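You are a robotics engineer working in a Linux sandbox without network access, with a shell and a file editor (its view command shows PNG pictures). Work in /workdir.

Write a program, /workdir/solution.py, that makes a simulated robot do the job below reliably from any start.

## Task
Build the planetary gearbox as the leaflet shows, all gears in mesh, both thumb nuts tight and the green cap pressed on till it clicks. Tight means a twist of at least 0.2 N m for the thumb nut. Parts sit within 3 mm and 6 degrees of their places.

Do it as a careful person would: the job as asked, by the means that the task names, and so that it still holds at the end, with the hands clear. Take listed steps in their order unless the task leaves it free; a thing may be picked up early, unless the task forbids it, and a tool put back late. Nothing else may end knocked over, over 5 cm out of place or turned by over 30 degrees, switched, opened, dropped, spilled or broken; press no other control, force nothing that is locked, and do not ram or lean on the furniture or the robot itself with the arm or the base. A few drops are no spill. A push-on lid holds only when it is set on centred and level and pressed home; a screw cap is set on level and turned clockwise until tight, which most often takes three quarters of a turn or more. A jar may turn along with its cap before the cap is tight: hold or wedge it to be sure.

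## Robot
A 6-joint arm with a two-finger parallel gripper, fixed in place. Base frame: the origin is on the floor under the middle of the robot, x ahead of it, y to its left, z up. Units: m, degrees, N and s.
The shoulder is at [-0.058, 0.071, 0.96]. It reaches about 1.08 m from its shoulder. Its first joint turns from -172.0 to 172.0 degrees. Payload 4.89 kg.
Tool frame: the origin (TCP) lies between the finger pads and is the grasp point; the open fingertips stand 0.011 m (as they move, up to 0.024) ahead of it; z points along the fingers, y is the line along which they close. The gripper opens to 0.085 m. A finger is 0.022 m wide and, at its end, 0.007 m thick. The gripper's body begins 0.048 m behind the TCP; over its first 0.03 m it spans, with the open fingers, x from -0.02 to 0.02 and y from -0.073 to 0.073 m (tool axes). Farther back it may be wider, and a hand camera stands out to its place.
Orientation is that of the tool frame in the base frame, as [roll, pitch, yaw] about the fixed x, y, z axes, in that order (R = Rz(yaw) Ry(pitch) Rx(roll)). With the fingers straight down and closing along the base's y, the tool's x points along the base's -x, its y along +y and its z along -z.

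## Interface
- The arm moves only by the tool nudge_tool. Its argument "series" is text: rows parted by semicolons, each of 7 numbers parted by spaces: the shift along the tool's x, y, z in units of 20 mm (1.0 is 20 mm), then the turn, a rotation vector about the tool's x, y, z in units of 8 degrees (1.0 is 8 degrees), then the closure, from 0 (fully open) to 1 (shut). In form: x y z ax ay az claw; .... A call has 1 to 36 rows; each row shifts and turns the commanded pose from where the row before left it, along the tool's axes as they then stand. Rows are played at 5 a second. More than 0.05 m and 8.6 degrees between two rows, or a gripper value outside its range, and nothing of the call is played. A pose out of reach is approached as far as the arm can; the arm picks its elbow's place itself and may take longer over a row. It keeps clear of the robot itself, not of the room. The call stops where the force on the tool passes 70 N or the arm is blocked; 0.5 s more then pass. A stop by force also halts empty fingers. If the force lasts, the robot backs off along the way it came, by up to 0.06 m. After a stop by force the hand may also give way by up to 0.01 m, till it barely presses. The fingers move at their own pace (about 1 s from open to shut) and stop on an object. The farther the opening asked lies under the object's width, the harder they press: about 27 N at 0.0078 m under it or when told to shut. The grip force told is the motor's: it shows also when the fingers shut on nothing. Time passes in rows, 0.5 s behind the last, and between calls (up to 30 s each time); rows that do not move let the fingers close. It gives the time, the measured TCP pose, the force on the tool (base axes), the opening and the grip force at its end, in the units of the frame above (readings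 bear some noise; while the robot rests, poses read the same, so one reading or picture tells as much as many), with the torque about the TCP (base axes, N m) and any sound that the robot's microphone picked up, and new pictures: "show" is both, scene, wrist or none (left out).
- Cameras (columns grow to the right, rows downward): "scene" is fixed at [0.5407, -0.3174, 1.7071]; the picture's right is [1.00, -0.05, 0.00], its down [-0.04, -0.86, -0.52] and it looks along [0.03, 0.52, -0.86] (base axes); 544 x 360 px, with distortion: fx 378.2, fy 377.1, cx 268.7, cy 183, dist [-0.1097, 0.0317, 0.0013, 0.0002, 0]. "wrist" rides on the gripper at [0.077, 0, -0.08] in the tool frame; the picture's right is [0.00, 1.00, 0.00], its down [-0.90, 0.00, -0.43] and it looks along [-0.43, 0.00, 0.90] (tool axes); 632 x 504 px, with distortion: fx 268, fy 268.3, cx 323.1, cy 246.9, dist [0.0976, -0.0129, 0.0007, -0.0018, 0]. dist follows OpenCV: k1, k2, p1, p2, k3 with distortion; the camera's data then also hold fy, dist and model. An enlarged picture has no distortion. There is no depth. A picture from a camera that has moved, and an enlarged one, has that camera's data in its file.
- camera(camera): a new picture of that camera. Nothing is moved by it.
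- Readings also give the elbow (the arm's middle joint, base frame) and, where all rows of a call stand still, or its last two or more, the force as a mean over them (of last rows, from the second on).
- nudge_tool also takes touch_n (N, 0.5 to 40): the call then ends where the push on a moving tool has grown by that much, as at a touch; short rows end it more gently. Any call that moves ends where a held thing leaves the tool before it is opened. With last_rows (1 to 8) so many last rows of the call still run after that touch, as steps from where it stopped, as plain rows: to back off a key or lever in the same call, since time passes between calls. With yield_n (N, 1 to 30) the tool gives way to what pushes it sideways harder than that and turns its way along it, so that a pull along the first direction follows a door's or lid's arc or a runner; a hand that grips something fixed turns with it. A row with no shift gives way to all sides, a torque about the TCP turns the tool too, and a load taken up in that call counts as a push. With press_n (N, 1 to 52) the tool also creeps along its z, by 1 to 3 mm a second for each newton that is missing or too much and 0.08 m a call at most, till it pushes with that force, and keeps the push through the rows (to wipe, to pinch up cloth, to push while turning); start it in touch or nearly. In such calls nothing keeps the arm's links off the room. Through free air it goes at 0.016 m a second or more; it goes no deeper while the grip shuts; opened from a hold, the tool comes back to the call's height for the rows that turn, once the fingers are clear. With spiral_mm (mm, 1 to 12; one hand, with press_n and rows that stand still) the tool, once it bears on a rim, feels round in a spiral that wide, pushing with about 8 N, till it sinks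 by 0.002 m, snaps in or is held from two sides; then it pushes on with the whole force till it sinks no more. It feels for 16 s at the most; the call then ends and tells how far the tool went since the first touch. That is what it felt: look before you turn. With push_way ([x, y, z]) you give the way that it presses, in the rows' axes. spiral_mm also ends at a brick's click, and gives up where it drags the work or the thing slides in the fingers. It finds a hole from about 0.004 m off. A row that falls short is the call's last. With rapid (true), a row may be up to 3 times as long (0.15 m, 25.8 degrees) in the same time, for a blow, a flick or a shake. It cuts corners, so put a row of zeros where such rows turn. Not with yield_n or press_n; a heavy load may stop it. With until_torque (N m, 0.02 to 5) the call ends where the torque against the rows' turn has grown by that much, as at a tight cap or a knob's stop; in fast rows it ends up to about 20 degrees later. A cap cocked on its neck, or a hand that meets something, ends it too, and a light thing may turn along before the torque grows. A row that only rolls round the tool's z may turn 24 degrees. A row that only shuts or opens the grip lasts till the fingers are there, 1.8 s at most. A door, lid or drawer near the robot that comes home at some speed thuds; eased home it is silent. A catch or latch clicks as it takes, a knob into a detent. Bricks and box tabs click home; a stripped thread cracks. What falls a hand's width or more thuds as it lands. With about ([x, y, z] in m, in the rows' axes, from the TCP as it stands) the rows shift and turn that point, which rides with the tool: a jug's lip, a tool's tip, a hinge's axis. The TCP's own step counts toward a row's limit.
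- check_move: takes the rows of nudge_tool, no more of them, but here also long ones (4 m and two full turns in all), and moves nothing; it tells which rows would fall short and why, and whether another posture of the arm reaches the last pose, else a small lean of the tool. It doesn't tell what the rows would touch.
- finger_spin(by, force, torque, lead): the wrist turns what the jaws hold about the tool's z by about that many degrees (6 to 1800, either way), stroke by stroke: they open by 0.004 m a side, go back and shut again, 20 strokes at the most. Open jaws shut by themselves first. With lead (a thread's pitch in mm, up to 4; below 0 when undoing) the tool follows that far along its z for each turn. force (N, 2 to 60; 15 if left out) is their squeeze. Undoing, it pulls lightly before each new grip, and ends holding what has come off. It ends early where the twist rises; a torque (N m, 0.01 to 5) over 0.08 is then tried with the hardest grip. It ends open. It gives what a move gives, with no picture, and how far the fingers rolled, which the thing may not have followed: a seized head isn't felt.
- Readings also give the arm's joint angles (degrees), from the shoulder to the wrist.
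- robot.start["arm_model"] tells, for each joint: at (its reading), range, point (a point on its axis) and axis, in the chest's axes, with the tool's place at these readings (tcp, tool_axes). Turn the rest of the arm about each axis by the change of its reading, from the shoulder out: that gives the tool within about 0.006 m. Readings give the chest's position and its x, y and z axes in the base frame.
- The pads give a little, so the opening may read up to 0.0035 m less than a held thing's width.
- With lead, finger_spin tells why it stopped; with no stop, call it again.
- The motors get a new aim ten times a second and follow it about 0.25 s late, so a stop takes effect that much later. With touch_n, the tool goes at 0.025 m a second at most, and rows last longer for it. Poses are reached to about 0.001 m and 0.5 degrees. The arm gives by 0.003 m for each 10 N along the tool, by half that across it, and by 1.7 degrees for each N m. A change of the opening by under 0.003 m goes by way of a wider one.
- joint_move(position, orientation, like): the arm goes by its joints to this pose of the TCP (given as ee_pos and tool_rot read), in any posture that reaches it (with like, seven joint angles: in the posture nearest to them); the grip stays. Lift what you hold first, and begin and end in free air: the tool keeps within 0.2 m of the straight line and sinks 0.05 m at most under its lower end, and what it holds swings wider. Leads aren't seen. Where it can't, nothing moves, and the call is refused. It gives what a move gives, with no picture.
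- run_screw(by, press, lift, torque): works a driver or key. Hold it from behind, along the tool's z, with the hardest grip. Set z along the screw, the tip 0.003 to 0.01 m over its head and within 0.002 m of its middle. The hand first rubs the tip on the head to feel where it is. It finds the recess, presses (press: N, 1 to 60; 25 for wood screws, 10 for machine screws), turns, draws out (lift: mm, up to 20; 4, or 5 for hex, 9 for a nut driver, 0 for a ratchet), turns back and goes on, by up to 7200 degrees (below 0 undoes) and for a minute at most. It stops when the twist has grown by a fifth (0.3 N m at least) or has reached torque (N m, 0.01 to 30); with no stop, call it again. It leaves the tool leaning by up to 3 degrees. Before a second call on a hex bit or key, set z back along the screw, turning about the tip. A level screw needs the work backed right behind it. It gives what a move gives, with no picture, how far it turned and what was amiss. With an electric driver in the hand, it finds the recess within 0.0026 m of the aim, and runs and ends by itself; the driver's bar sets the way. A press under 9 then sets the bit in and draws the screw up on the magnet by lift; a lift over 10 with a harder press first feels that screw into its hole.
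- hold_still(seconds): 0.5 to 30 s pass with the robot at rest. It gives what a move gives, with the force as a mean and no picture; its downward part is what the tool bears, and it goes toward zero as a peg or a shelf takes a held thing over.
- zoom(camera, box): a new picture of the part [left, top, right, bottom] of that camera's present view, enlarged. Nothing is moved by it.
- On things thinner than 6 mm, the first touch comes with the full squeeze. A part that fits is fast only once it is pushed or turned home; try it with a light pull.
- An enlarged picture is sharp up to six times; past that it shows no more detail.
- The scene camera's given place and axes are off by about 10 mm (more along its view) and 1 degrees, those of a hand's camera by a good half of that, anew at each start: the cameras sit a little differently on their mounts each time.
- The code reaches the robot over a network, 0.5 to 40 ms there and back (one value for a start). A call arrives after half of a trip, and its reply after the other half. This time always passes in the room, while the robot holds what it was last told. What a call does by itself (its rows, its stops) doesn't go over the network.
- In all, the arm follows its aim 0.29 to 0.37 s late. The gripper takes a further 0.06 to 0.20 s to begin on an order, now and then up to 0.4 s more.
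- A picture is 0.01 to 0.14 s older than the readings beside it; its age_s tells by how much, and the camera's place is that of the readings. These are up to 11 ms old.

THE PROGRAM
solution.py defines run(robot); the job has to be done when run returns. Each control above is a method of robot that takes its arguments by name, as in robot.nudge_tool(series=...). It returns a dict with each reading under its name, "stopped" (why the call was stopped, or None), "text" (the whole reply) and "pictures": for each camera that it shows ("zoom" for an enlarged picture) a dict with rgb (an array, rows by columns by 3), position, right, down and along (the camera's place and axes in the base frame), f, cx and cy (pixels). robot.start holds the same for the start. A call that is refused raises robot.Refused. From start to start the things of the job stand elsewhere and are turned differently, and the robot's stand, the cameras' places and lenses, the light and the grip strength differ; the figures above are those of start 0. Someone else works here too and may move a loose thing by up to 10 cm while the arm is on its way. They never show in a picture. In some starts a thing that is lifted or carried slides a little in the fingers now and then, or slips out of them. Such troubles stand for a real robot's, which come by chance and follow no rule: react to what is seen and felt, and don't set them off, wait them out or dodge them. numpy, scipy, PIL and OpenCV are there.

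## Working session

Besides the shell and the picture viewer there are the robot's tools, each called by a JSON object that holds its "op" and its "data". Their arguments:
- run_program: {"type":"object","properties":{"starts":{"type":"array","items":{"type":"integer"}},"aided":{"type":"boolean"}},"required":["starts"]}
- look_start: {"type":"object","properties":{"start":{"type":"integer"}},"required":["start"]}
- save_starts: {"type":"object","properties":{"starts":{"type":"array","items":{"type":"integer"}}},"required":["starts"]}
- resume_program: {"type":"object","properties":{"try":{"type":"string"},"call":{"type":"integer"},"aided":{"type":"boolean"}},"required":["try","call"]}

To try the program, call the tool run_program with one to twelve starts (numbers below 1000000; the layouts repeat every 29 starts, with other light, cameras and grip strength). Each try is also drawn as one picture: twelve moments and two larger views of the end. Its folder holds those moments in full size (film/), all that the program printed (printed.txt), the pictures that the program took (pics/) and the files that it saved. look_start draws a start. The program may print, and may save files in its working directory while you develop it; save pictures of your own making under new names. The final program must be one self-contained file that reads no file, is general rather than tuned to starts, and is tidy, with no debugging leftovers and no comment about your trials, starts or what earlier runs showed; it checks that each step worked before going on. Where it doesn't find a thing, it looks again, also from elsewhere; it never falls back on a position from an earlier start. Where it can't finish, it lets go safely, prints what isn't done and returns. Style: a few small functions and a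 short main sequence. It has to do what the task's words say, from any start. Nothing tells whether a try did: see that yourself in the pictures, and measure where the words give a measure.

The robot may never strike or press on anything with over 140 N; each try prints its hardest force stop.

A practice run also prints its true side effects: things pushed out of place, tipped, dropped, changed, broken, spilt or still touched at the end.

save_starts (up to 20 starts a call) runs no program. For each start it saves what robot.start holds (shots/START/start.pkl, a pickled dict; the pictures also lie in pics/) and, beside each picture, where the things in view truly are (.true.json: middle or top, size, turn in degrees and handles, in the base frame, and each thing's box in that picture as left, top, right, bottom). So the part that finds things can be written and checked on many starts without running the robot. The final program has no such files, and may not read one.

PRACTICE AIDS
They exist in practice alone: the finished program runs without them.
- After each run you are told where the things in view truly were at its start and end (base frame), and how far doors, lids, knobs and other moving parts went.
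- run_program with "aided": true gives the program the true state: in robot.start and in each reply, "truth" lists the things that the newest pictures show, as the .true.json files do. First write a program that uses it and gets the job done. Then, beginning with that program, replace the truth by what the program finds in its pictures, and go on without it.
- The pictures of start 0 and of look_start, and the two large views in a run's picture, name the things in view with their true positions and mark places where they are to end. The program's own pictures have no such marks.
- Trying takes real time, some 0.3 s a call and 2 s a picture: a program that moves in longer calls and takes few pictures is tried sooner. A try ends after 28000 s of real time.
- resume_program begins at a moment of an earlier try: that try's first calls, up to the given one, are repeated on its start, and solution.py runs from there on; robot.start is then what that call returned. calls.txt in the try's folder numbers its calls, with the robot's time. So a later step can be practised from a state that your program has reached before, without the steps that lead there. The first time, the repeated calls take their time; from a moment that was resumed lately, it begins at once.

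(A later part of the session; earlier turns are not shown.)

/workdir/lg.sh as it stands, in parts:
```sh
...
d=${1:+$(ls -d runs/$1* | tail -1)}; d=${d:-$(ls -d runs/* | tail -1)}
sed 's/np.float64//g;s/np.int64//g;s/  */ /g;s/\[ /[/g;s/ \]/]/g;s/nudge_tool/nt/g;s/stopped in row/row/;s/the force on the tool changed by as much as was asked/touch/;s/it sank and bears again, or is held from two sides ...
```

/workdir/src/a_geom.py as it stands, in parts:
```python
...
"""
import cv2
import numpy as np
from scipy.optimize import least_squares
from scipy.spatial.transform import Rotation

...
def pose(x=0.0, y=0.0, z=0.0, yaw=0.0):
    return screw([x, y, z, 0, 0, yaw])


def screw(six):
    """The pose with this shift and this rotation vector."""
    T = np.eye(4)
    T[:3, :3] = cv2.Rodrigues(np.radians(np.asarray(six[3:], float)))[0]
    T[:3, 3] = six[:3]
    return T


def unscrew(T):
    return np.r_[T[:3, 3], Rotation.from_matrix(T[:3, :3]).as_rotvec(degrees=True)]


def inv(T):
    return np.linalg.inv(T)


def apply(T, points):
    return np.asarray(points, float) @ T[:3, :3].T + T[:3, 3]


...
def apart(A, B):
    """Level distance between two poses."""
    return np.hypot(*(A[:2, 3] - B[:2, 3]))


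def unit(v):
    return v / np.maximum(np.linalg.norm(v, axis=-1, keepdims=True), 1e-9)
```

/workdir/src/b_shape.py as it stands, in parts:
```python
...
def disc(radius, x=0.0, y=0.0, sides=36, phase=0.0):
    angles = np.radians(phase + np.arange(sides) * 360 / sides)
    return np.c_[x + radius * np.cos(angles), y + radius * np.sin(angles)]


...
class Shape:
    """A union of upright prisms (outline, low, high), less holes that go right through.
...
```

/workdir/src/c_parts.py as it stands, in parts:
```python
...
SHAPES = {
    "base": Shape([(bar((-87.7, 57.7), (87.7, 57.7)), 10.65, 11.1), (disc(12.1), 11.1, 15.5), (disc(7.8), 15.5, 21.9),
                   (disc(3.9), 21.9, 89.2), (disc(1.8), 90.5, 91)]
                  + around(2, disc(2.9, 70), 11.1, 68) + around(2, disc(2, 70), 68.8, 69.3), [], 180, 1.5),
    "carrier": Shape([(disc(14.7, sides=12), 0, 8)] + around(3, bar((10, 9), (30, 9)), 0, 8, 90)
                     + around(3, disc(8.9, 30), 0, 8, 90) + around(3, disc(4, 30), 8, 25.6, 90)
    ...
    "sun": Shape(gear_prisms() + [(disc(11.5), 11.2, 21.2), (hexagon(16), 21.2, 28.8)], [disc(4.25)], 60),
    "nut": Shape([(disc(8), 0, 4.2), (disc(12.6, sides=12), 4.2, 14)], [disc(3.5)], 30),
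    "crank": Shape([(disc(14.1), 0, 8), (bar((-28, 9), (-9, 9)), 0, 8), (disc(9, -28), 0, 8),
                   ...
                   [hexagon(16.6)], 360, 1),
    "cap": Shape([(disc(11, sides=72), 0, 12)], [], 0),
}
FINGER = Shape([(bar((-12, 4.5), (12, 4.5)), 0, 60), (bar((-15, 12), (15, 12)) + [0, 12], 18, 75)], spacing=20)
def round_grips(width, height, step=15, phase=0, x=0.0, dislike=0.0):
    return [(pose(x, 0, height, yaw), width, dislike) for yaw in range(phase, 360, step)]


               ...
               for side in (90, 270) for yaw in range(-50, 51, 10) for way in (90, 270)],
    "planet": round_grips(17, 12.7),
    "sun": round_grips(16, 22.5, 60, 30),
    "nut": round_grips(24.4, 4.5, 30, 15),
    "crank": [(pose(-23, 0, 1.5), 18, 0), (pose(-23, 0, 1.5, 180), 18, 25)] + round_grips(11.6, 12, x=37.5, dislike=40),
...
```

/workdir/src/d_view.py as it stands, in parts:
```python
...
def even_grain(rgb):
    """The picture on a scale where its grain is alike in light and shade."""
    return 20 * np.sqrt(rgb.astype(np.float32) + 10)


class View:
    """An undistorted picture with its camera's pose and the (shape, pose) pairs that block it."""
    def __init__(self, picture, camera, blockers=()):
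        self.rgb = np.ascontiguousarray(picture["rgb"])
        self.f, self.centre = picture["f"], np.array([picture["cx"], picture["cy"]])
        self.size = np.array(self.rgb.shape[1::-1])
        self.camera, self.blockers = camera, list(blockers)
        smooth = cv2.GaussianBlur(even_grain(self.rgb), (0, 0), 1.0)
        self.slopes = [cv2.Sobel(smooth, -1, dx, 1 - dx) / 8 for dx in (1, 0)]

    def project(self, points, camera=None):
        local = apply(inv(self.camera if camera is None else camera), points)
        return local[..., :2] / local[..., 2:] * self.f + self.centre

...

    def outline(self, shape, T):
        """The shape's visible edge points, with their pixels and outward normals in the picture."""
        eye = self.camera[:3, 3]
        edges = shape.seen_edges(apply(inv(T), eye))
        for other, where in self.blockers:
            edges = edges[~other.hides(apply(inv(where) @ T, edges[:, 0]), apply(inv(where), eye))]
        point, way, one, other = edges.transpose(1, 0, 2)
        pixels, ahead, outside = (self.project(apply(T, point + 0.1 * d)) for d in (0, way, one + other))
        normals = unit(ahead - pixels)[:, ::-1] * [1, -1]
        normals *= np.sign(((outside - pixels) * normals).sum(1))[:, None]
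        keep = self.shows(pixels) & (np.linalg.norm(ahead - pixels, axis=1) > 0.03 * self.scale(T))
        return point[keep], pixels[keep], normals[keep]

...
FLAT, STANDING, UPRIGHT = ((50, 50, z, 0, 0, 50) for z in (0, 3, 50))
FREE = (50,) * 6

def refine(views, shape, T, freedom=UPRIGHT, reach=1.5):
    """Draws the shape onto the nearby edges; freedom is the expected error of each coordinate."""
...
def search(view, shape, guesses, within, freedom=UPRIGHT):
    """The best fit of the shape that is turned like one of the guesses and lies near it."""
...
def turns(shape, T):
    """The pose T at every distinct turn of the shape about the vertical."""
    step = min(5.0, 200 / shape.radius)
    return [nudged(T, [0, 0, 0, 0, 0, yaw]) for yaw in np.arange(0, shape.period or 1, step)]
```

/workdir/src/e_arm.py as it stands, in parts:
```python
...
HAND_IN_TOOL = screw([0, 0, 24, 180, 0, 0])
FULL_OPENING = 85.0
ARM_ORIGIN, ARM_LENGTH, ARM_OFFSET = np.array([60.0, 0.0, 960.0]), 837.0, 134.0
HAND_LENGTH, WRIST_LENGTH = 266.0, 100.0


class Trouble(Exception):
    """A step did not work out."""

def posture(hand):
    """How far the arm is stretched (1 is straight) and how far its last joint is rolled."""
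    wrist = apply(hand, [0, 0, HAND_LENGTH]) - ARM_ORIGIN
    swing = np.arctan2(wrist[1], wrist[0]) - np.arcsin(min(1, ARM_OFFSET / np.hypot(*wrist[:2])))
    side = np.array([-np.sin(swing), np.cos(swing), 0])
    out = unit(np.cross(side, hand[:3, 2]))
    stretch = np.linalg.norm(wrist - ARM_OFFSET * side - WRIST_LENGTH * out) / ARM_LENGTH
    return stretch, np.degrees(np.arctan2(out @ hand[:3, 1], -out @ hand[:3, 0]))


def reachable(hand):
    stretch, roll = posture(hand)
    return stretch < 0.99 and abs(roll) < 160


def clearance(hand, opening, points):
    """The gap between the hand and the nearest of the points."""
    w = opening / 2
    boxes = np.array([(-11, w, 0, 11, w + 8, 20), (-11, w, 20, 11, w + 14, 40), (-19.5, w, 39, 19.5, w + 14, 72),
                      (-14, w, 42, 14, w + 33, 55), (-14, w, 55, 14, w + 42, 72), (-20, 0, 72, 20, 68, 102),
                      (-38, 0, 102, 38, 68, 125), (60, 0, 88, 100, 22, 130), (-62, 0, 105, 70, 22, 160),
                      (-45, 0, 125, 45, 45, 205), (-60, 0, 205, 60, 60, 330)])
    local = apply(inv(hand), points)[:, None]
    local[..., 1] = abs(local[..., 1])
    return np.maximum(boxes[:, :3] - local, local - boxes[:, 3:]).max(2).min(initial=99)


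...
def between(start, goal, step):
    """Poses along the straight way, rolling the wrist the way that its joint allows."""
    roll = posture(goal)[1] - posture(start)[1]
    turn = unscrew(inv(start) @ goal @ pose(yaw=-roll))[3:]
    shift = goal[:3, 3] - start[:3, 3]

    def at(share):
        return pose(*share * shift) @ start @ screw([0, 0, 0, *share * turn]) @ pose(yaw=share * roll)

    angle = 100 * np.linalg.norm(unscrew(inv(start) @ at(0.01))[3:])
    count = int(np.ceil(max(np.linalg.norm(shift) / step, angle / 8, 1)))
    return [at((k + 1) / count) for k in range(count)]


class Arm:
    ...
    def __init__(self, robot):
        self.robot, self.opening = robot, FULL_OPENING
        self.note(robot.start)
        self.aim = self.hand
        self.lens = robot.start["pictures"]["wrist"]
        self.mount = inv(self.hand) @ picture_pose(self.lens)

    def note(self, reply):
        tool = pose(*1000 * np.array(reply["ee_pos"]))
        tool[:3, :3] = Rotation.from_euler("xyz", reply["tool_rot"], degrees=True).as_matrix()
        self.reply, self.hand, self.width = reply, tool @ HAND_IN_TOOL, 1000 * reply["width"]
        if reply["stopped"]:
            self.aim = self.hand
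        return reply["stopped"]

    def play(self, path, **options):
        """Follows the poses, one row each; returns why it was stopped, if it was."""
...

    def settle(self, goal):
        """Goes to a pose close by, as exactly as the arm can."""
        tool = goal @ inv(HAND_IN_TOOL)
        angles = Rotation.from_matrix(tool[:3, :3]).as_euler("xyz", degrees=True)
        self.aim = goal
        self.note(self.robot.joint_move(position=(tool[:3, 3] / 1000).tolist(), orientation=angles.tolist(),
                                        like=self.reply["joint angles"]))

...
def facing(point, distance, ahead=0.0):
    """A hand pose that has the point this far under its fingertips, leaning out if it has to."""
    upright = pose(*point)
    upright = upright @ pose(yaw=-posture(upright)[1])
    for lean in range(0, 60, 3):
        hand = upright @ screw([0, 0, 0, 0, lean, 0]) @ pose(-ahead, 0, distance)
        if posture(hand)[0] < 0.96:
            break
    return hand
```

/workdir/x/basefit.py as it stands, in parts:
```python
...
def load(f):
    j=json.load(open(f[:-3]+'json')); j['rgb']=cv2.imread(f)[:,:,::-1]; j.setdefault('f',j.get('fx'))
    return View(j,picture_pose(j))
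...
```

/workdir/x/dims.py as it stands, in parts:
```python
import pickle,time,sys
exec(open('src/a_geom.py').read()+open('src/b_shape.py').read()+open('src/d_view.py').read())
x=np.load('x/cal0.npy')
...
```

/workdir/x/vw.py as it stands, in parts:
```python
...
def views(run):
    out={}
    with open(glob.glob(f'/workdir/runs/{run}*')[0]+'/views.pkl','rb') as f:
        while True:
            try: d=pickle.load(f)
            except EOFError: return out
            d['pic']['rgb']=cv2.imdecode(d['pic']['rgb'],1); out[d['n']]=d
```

View /workdir/v/m.png

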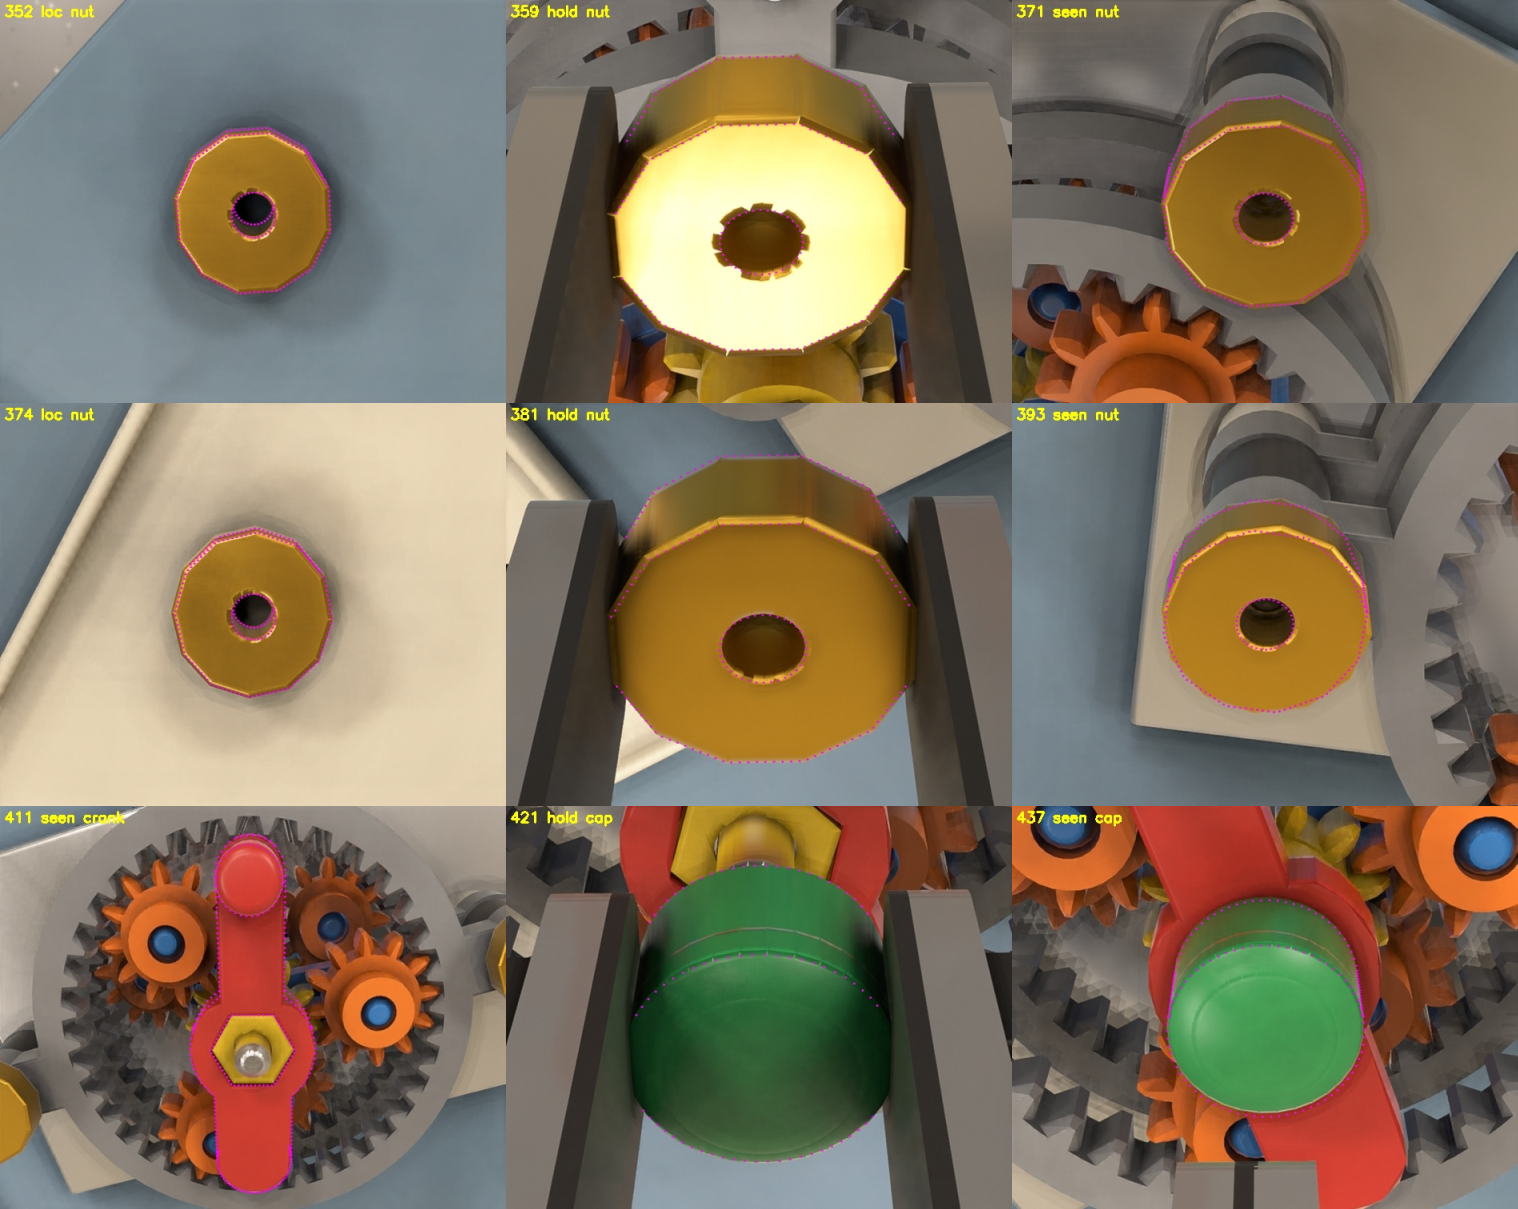

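```bash
cd /workdir && cat x/vw.py x/det2.py && python3 - <<'E'
import json,glob
seen={}
for f in sorted(glob.glob('shots/*/pics/*.true.json'))+sorted(glob.glob('shots/*/*.true.json')):
    d=json.load(open(f))
    L=d if isinstance(d,list) else d.get('things',d)
    for t in L:
        seen.setdefault(t['name'],t)
for k,v in seen.items(): print(v)
E
```

```text
import glob,pickle,sys,time,json
for f in sorted(glob.glob('/workdir/src/[a-z]_*.py')): exec(open(f).read())
np.set_printoptions(precision=2,suppress=True,linewidth=200)
def views(run):
    out={}
    with open(glob.glob(f'/workdir/runs/{run}*')[0]+'/views.pkl','rb') as f:
        while True:
            try: d=pickle.load(f)
            except EOFError: return out
            d['pic']['rgb']=cv2.imdecode(d['pic']['rgb'],1); out[d['n']]=d
import glob,pickle,sys,time
for f in sorted(glob.glob('src/[a-f]_*.py')): exec(open(f).read())
N={'base':1,'carrier':2,'short spacer':2,'long spacer':2,'ring':2,'planet':6,'sun':2,'nut':2,'crank':1,'cap':1}
from multiprocessing import Pool
cv2.setNumThreads(1)
def one(s):
    L=pickle.load(open(f'runs/006_start{s}/log.pkl','rb')); t0=time.time(); R=[]
    for k,t in enumerate(L):
        v=View(t['pic'],t['camera'])
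        for n in N:
            if n!='base' or k==8: R+=[(k,n)+r for r in sightings(v,n,742)]
    print(s,len(R),time.time()-t0); return s,R
out=dict(Pool(2).map(one,(0,1,4,5,7,8,12,14)))
pickle.dump(out,open('x/det2.pkl','wb'))
for n in N:
  print(n)
  for s,R in out.items():
    C=sorted([r for r in R if r[1]==n],key=lambda r:-r[3]-r[4]); K=[]
    for r in C:
        if all(apart(r[2],k[2])>25 for k in K): K.append(r)
    print('  ',s,' '.join(f"{r[3]:.2f}/{r[4]:.2f}" for r in K[max(0,N[n]-2):N[n]]),'|',' '.join(f"{r[3]:.2f}/{r[4]:.2f}" for r in K[N[n]:N[n]+2]),end=';')
  print()
{'name': 'gearbox base', 'centre': [0.613, 0.273, 0.785], 'size': [0.176, 0.116, 0.091], 'yaw': -39.0, 'tilt': 0, 'foot_top_z': [0.74, 0.831], 'box': [241, 154, 311, 210]}
{'name': 'planet carrier', 'centre': [0.398, 0.587, 0.758], 'size': [0.07, 0.063, 0.028], 'yaw': -120.0, 'tilt': 0, 'foot_top_z': [0.744, 0.772], 'box': [194, 93, 215, 111]}
{'name': 'short spacer', 'centre': [0.742, 0.35, 0.745], 'size': [0.018, 0.018, 0.011], 'yaw': 7.0, 'tilt': 0, 'foot_top_z': [0.74, 0.751], 'box': [312, 155, 318, 162]}
{'name': 'ring gear', 'centre': [0.503, 0.477, 0.749], 'size': [0.16, 0.109, 0.011], 'yaw': -45.0, 'tilt': 0, 'foot_top_z': [0.744, 0.755], 'box': [219, 114, 256, 143]}
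{'name': 'planet gear', 'centre': [0.545, 0.631, 0.75], 'size': [0.034, 0.034, 0.02], 'yaw': 22.0, 'tilt': 0, 'foot_top_z': [0.74, 0.76], 'box': [244, 90, 254, 99]}
{'name': 'sun gear', 'centre': [0.243, 0.522, 0.754], 'size': [0.034, 0.034, 0.029], 'yaw': -86.0, 'tilt': 0, 'foot_top_z': [0.74, 0.769], 'box': [154, 117, 166, 128]}
{'name': 'long spacer', 'centre': [0.723, -0.064, 0.753], 'size': [0.018, 0.018, 0.018], 'yaw': 163.0, 'tilt': 0, 'foot_top_z': [0.744, 0.762], 'box': [325, 285, 333, 295]}
```

View /workdir/v/m0.png

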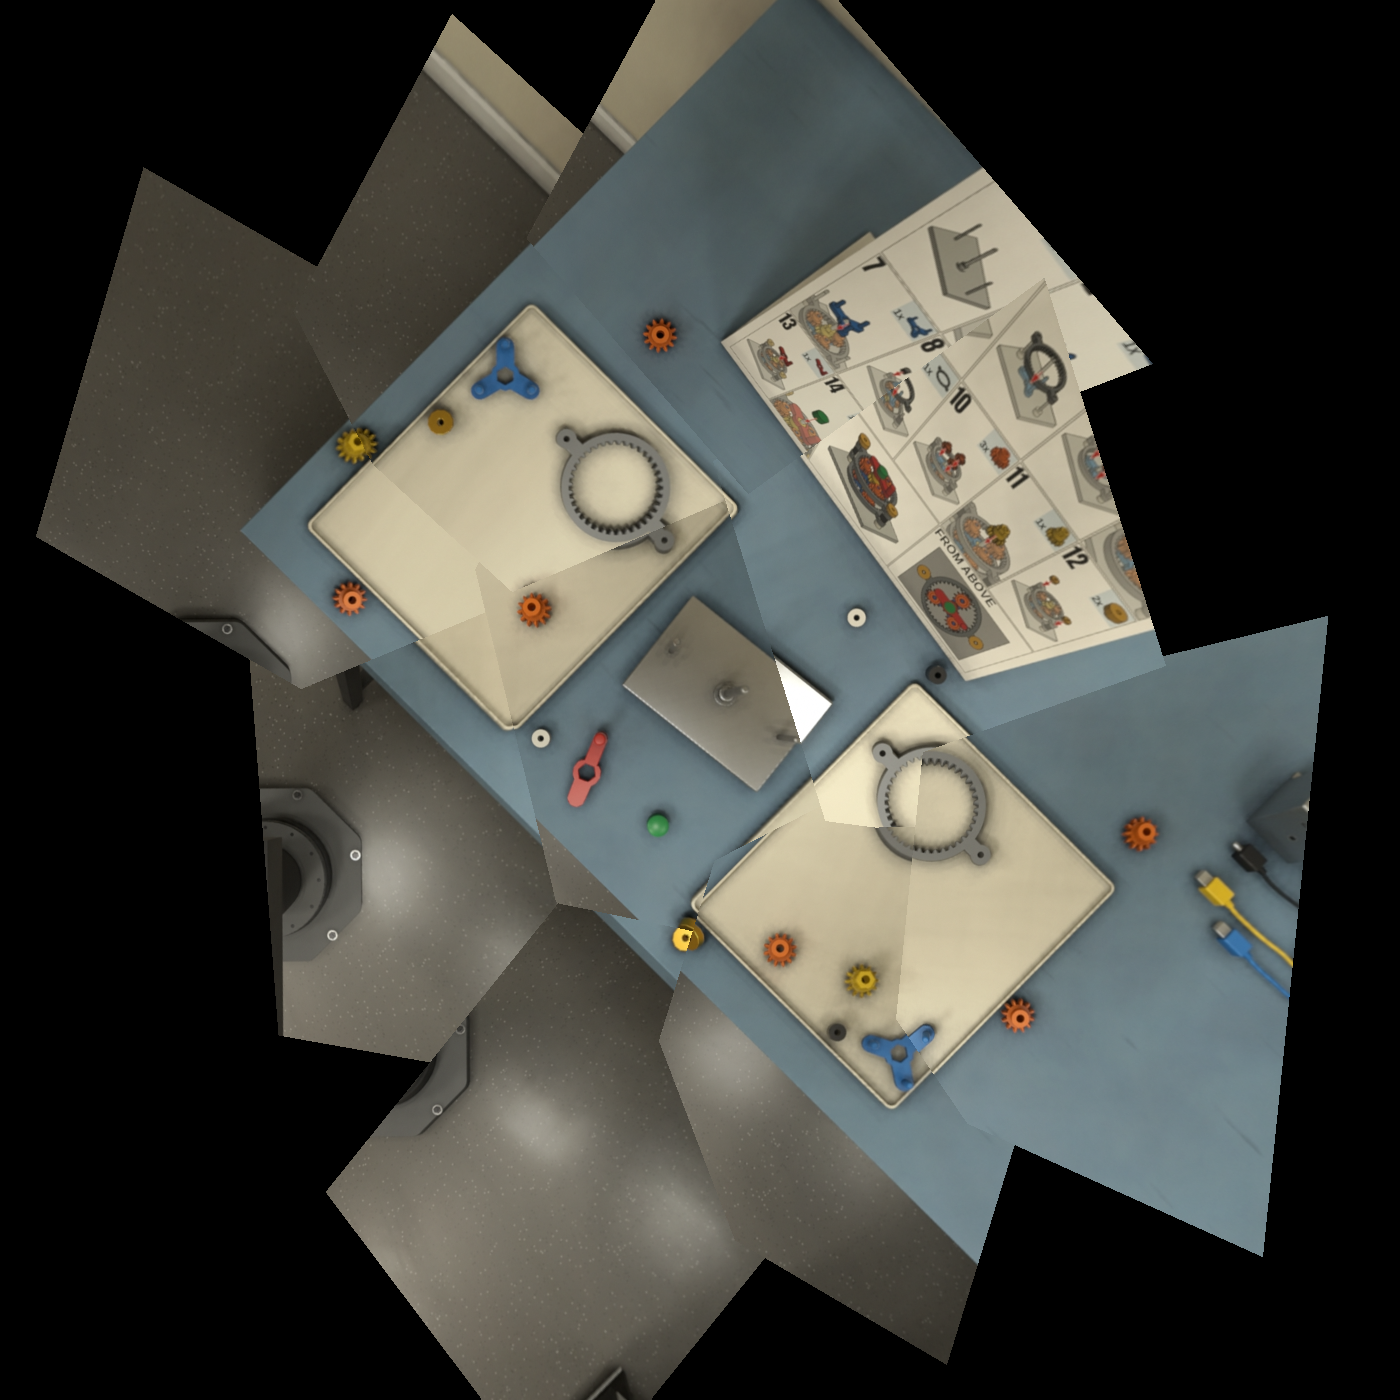

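```bash
cd /workdir && cat > x/nutdim.py <<'E'
exec(open('x/vw.py').read())
V=views('015')
def mk(n):
    d=V[n]; hand=d['hand']
    return View(d['pic'],hand@d['mount'],[(FINGER, hand @ pose(yaw=yaw) @ pose(0, d['width'] / 2 + 3.5, -1)) for yaw in (0, 180)])
st=pickle.load(open('runs/015_start5/state16.pkl','rb')); print(st['table'])
nuts=[p[1] for p in st['loose'] if p[0]=='nut']
for R in (12.6,13,13.2,13.4):
  for lo in (3.5,4.2):
    sh=Shape([(disc(8), 0, lo), (disc(R, sides=12), lo, 14)], [disc(3.5)], 30)
    out=[]
    for a,b in ((352,354),(374,376)):
        va,vb=mk(a),mk(b)
        T=min(nuts,key=lambda T:apart(T,va.camera))
        T,s=search(va,sh,turns(sh,T),15,STANDING)
        T,s=refine([va,vb],sh,T,UPRIGHT)
        out+=[T[2,3]-st['table'],s]
    st2=pickle.load(open('runs/015_start5/state18.pkl','rb'))
    for n,(nm,T) in zip((371,393),st2['fitted'][-2:]):
        v=mk(n); T,s=search(v,sh,turns(sh,T),3,FREE); out+=[T[2,3]-st['table'],s]
    print(R,lo,np.array(out))
E
python3 x/nutdim.py
```

```text
739.8913879355339
12.6 3.5 [ 1.55  0.73  4.9   0.74 63.67  0.75 63.44  0.73]
12.6 4.2 [ 1.64  0.69  4.91  0.75 64.47  0.79 64.56  0.77]
13 3.5 [ 0.67  0.66  4.13  0.74 61.13  0.75 60.73  0.74]
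13 4.2 [ 0.55  0.65  4.1   0.71 61.4   0.79 61.78  0.77]
13.2 3.5 [-1.64  0.48  3.75  0.67 59.35  0.79 59.3   0.82]
13.2 4.2 [-1.75  0.47  3.71  0.67 59.55  0.83 59.86  0.87]
13.4 3.5 [-8.08  0.52 -3.69  0.51 57.34  0.82 57.99  0.83]
13.4 4.2 [-8.03  0.52 -3.    0.54 57.54  0.85 57.93  0.89]
```

```bash
cd /workdir && python3 - <<'E'
s=open('x/nutdim.py').read()
s=s.replace("for R in (12.6,13,13.2,13.4):\n  for lo in (3.5,4.2):","for R,lo in ((12.8,0.01),(13.0,0.5),(13.2,0.5),(13.3,0.6),(13.4,0.6),(13.45,0.8)):\n  for H in (13.8,14):")
s=s.replace("sh=Shape([(disc(8), 0, lo), (disc(R, sides=12), lo, 14)], [disc(3.5)], 30)","sh=Shape([(disc(8), 0, 4+lo), (disc(R, sides=12), 4+lo, H-lo),(disc(R-lo, sides=12), H-lo,H)], [disc(3.5)], 30)")
s=s.replace("print(R,lo,","print(R,lo,H,")
exec(s)
E
```

```text
739.8913879355339
12.8 0.01 13.8 [ 1.66  0.7   4.88  0.78 62.61  0.78 63.97  0.81]
12.8 0.01 14 [ 1.46  0.69  4.68  0.77 62.51  0.8  63.42  0.8 ]
13.0 0.5 13.8 [ 1.68  0.75  5.06  0.76 63.04  0.81 63.39  0.84]
13.0 0.5 14 [ 1.46  0.74  4.84  0.75 62.67  0.8  63.09  0.83]
13.2 0.5 13.8 [ 1.1   0.59  4.67  0.68 60.96  0.81 61.25  0.85]
13.2 0.5 14 [ 0.91  0.58  4.47  0.67 60.53  0.8  61.    0.84]
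13.3 0.6 13.8 [-2.34  0.45  2.93  0.55 60.12  0.81 60.45  0.82]
13.3 0.6 14 [-2.48  0.46  2.74  0.55 59.64  0.81 60.16  0.82]
13.4 0.6 13.8 [-5.31  0.48 -0.52  0.52 59.    0.81 59.39  0.83]
13.4 0.6 14 [-5.58  0.48 -0.78  0.52 58.64  0.81 59.08  0.82]
13.45 0.8 13.8 [-6.87  0.54 -1.28  0.53 58.81  0.8  59.49  0.72]
13.45 0.8 14 [-6.78  0.53 -1.63  0.53 58.38  0.8  59.15  0.71]
```

```bash
cd /workdir && cp -r src x/src_v1 && rm src/h_handle.py src/i_main.py && python3 - <<'E'
import re
def sub(f,a,b):
    s=open(f).read(); assert a in s,(f,a); open(f,'w').write(s.replace(a,b))
sub('src/a_geom.py','import cv2\n','from collections import namedtuple\n\nimport cv2\n')
sub('src/a_geom.py','from scipy.spatial.transform','from scipy.spatial import cKDTree\nfrom scipy.spatial.transform')
sub('src/a_geom.py','def unscrew(T):','''def leaning(angle):
    return screw([0, 0, 0, 0, angle, 0])


def unscrew(T):''')
sub('src/a_geom.py','def unit(v):','''def gap_between(points, others):
    return cKDTree(others).query(points)[0].min(initial=99)


def unit(v):''')
sub('src/c_parts.py','[(disc(8), 0, 4.2), (disc(12.6, sides=12), 4.2, 14)]','[(disc(8), 0, 4.1), (disc(12.8, sides=12), 4.1, 14.2)]')
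sub('src/c_parts.py','"cap": Shape([(disc(11, sides=72), 0, 12)], [], 0)','"cap": Shape([(disc(11, sides=72), 0, 12), (disc(4.2), -0.3, 0)], [], 0)')
sub('src/c_parts.py','''    "planet": round_grips(17, 12.7),
    "sun": round_grips(16, 22.5, 60, 30),
    "nut": round_grips(24.4, 4.5, 30, 15),''','''    "planet": round_grips(17, 12.7) + round_grips(33.5, 2.5, 30, 15, dislike=60),
    "sun": round_grips(16, 22.5, 60, 30) + round_grips(23, 13, dislike=40) + round_grips(33.5, 2.5, 30, 15, dislike=70),
    "nut": round_grips(25.5, 4.5, 30, 15),''')
s=open('src/c_parts.py').read().rstrip()
s+='''

# Ways in which each part may lie other than upright: its tilt and the direction of the side that is down.
RESTS = {
    "carrier": [(100, 30), (180, 0)],
    "short spacer": [(90, 0)],
    "long spacer": [(90, 0)],
    "ring": [],
    "planet": [(90, 15), (128, 15), (180, 0)],
    "sun": [(113, 15), (113, 45), (180, 0)],
    "nut": [(42, 15), (90, 15), (180, 0)],
    "crank": [(92, 82), (92, -82), (90, 100), (90, -100), (163, 180)],
    "cap": [(90, 0), (180, 0)],
}


'''
open('src/c_parts.py','w').write(s)

sub('src/d_view.py','''        smooth = cv2.GaussianBlur(even_grain(self.rgb), (0, 0), 1.0)
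        self.slopes = [cv2.Sobel(smooth, -1, dx, 1 - dx) / 8 for dx in (1, 0)]''','''        self.smooth = cv2.GaussianBlur(even_grain(self.rgb), (0, 0), 1.0)
        self.slopes = [cv2.Sobel(self.smooth, -1, dx, 1 - dx) / 8 for dx in (1, 0)]''')
sub('src/d_view.py','''    def outline(self, shape, T):''','''    def clutter(self, points):
        """How much the colour varies over these points."""
        pixels = self.project(points).astype(np.float32)
        colours = cv2.remap(self.smooth, pixels[None], None, cv2.INTER_LINEAR, borderMode=cv2.BORDER_REPLICATE)[0]
        plane = np.c_[points[:, :2] - points[0, :2], np.ones(len(points))]
        return np.linalg.norm((colours - plane @ np.linalg.lstsq(plane, colours, rcond=None)[0]).std(0))

    def outline(self, shape, T):''')
sub('src/d_view.py','FREE = (50,) * 6','LYING, FREE = (50, 50, 3, 15, 15, 50), (50,) * 6')

sub('src/e_arm.py','''def posture(hand):
    """How far the arm is stretched (1 is straight) and how far its last joint is rolled."""''','''def posture(hand):
    """How far the arm is stretched (1 is straight), its last joint is rolled and its forearm dips."""''')
sub('src/e_arm.py','''    stretch = np.linalg.norm(wrist - ARM_OFFSET * side - WRIST_LENGTH * out) / ARM_LENGTH
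    return stretch, np.degrees(np.arctan2(out @ hand[:3, 1], -out @ hand[:3, 0]))


def reachable(hand):
    stretch, roll = posture(hand)
    return stretch < 0.99 and abs(roll) < 160


def clearance(hand, opening, points):
    """The gap between the hand and the nearest of the points."""
    w = opening / 2
    boxes = np.array([(-11, w, 0, 11, w + 8, 20), (-11, w, 20, 11, w + 14, 40), (-19.5, w, 39, 19.5, w + 14, 72),
                      (-14, w, 42, 14, w + 33, 55), (-14, w, 55, 14, w + 42, 72), (-20, 0, 72, 20, 68, 102),
                      (-38, 0, 102, 38, 68, 125), (60, 0, 88, 100, 22, 130), (-62, 0, 105, 70, 22, 160),
                      (-45, 0, 125, 45, 45, 205), (-60, 0, 205, 60, 60, 330)])
    local = apply(inv(hand), points)[:, None]
    local[..., 1] = abs(local[..., 1])
    return np.maximum(boxes[:, :3] - local, local - boxes[:, 3:]).max(2).min(initial=99)
''','''    forearm_end = wrist - ARM_OFFSET * side - WRIST_LENGTH * out
    roll = np.degrees(np.arctan2(out @ hand[:3, 1], -out @ hand[:3, 0]))
    return Posture(np.linalg.norm(forearm_end) / ARM_LENGTH, roll, -forearm_end[2])


def reachable(hand):
    stretch, roll, dip = posture(hand)
    return stretch < 0.99 and abs(roll) < 160 and dip < 55


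def rolled(point, roll=0.0):
    """The upright hand pose at this point that rolls the last joint so far."""
    return pose(*point, roll - posture(pose(*point)).roll)


def hand_boxes(opening):
    """Low and high corners of boxes that enclose the half of the hand with positive y."""
    w = opening / 2
    boxes = np.array([(-11, w, 0, 11, w + 8, 20), (-11, w, 20, 11, w + 14, 40), (-19.5, w, 39, 19.5, w + 14, 72),
                      (-14, w, 42, 14, w + 33, 55), (-14, w, 55, 14, w + 42, 72), (-20, 0, 72, 20, 68, 102),
                      (-38, 0, 102, 38, 68, 125), (60, 0, 88, 100, 22, 130), (-62, 0, 105, 70, 22, 160),
                      (-45, 0, 125, 45, 45, 205), (-60, 0, 205, 60, 60, 330)])
    return boxes[:, :3], boxes[:, 3:]


def clearance(hand, opening, points):
    """The gap between the hand and the nearest of the points."""
    low, high = hand_boxes(opening)
    local = apply(inv(hand), points)[:, None]
    local[..., 1] = abs(local[..., 1])
    return np.maximum(low - local, local - high).max(2).min(initial=99)


def lowest_point(hand, opening):
    low, high = hand_boxes(opening)
    up = np.array([hand[2, 0], -abs(hand[2, 1]), hand[2, 2]])
    return hand[2, 3] + np.minimum(low * up, high * up).sum(1).min()
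''')
sub('src/e_arm.py','''HAND_LENGTH, WRIST_LENGTH = 266.0, 100.0
''','''HAND_LENGTH, WRIST_LENGTH = 266.0, 100.0

Posture = namedtuple("Posture", "stretch roll dip")
''')
sub('src/e_arm.py','roll = posture(goal)[1] - posture(start)[1]','roll = posture(goal).roll - posture(start).roll')
sub('src/e_arm.py','self.robot, self.opening = robot, FULL_OPENING','self.robot, self.opening, self.heard = robot, FULL_OPENING, ""')
sub('src/e_arm.py','''        if reply["stopped"]:
            self.aim = self.hand''','''        self.heard += str(reply.get("heard") or "")
        if reply["stopped"]:
            self.aim = self.hand''')
sub('src/e_arm.py','''    def settle(self, goal):''','''    def creep(self, goal, gates, touch):
        """Straight to the goal or the first touch, slowly at those distances from it where things may meet."""
        way = self.aim[:3, 3] - goal[:3, 3]
        left = [np.linalg.norm(way) + 0.01]
        while left[-1] > 0:
            near = any(-3 < left[-1] - gate < 6 for gate in gates)
            left.append(max(0, left[-1] - (1.2 if near else 4)))
        return self.play([pose(*distance * unit(way)) @ goal for distance in left[1:]], touch_n=touch)

    def press(self, path, force, **options):
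        """Follows the poses while pushing straight down."""
        down = -(self.aim @ inv(HAND_IN_TOOL))[2, :3]
        stopped = self.play(path, press_n=force, push_way=down.round(4).tolist(), **options)
        self.aim = self.hand
        return stopped

    def roll(self, angle, step, **options):
        """Sets the fingers, then turns the hand about their axis."""
        count = int(np.ceil(abs(angle) / step))
        return self.play([self.aim @ pose(yaw=yaw) for yaw in np.linspace(0, angle, count + 1)], **options)

    def settle(self, goal):''')
sub('src/e_arm.py','''    upright = pose(*point)
    upright = upright @ pose(yaw=-posture(upright)[1])
    for lean in range(0, 60, 3):
        hand = upright @ screw([0, 0, 0, 0, lean, 0]) @ pose(-ahead, 0, distance)
        if posture(hand)[0] < 0.96:''','''    for lean in range(0, 60, 3):
        hand = rolled(point) @ leaning(lean) @ pose(-ahead, 0, distance)
        if posture(hand).stretch < 0.96:''')
E
cat > x/rests.py <<'E'
exec(open('x/vw.py').read())
from scipy.spatial import ConvexHull
for n,sh in SHAPES.items():
    if n in('base',): continue
    m=np.isfinite(sh.low); h=(sh.high-sh.low)[m]; yy,xx=np.nonzero(m)
    com=np.array([np.average(xx/10-sh.radius-1,weights=h),np.average(yy/10-sh.radius-1,weights=h),np.average((sh.high[m]+sh.low[m])/2,weights=h)])
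    P=np.unique(ConvexHull(sh.corners).equations.round(4),axis=0)
    d=-(P[:,:3]@com+P[:,3]); feet=com+d[:,None]*P[:,:3]
    st=(feet@P[:,:3].T+P[:,3]).max(1)<0.01
    out={}
    for nn,dd in zip(P[st,:3],d[st]):
        t=np.degrees(np.arccos(-nn[2])); s=np.degrees(np.arctan2(nn[1],nn[0]))%(sh.period or 1e-3)
        out[(round(t),round(s))]=round(dd,1)
    print(n,com,out)
E
python3 x/rests.py 2>&1 | sed 's/np.float64//g'
```

```text
carrier [0.   0.02 6.32] {(90, 30): (23.9), (106, 30): (23.5), (0, 60): (6.3), (180, 0): (22.0)}
short spacer [-0.  -0.   5.5] {(90, 0): (9.0), (0, 0): (5.5), (180, 0): (5.5)}
long spacer [-0. -0.  9.] {(90, 0): (9.0), (0, 0): (9.0), (180, 0): (9.0)}
ring [-0.   0.   5.5] {(90, 50): (55.0), (90, 130): (55.0), (90, 51): (55.0), (90, 129): (55.0), (90, 53): (55.0), (90, 127): (55.0), (90, 55): (55.0), (90, 125): (55.0), (90, 57): (55.0), (90, 123): (55.0), (90, 59): (55.0), (90, 121): (55.0), (90, 61): (55.0), (90, 119): (55.0), (90, 63): (55.0), (90, 117): (55.0), (90, 65): (55.0), (90, 115): (55.0), (90, 67): (55.0), (90, 113): (55.0), (90, 69): (55.0), (90, 111): (55.0), (90, 71): (55.0), (90, 109): (55.0), (90, 73): (55.0), (90, 107): (55.0), (90, 75): (55.0), (90, 105): (55.0), (90, 77): (55.0), (90, 103): (55.0), (90, 79): (55.0), (90, 101): (55.0), (90, 81): (55.0), (90, 99): (55.0), (90, 83): (55.0), (90, 97): (55.0), (90, 85): (55.0), (90, 95): (55.0), (90, 87): (55.0), (90, 93): (55.0), (90, 89): (55.0), (90, 91): (55.0), (0, 0): (5.5), (180, 0): (5.5)}
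planet [-0.01 -0.01  7.73] {(90, 0): (17.2), (90, 15): (16.7), (90, 30): (17.2), (129, 0): (14.6), (129, 3): (14.6), (129, 27): (14.5), (128, 15): (14.4), (129, 30): (14.5), (129, 2): (14.6), (129, 28): (14.5), (0, 0): (7.7), (180, 0): (12.6)}
sun [-0.01 -0.01 11.37] {(116, 0): (14.8), (112, 15): (14.9), (112, 45): (14.9), (113, 30): (15.2), (116, 60): (14.8), (0, 0): (11.4), (180, 0): (17.4)}
nut [-0.   -0.    8.25] {(90, 15): (12.4), (0, 0): (8.3), (180, 0): (5.9)}
crank [8.53 0.01 6.73] {(163, 185): (14.5), (163, 175): (14.5), (162, 195): (14.5), (162, 165): (14.5), (153, 235): (14.8), (153, 125): (14.8), (126, 260): (13.4), (126, 100): (13.4), (119, 265): (13.6), (119, 95): (13.6), (0, 0): (6.7), (90, 281): (12.5), (90, 79): (12.5)}
cap [0.   0.   5.98] {(90, 0): (11.0), (0, 0): (6.3), (180, 0): (6.0)}
```

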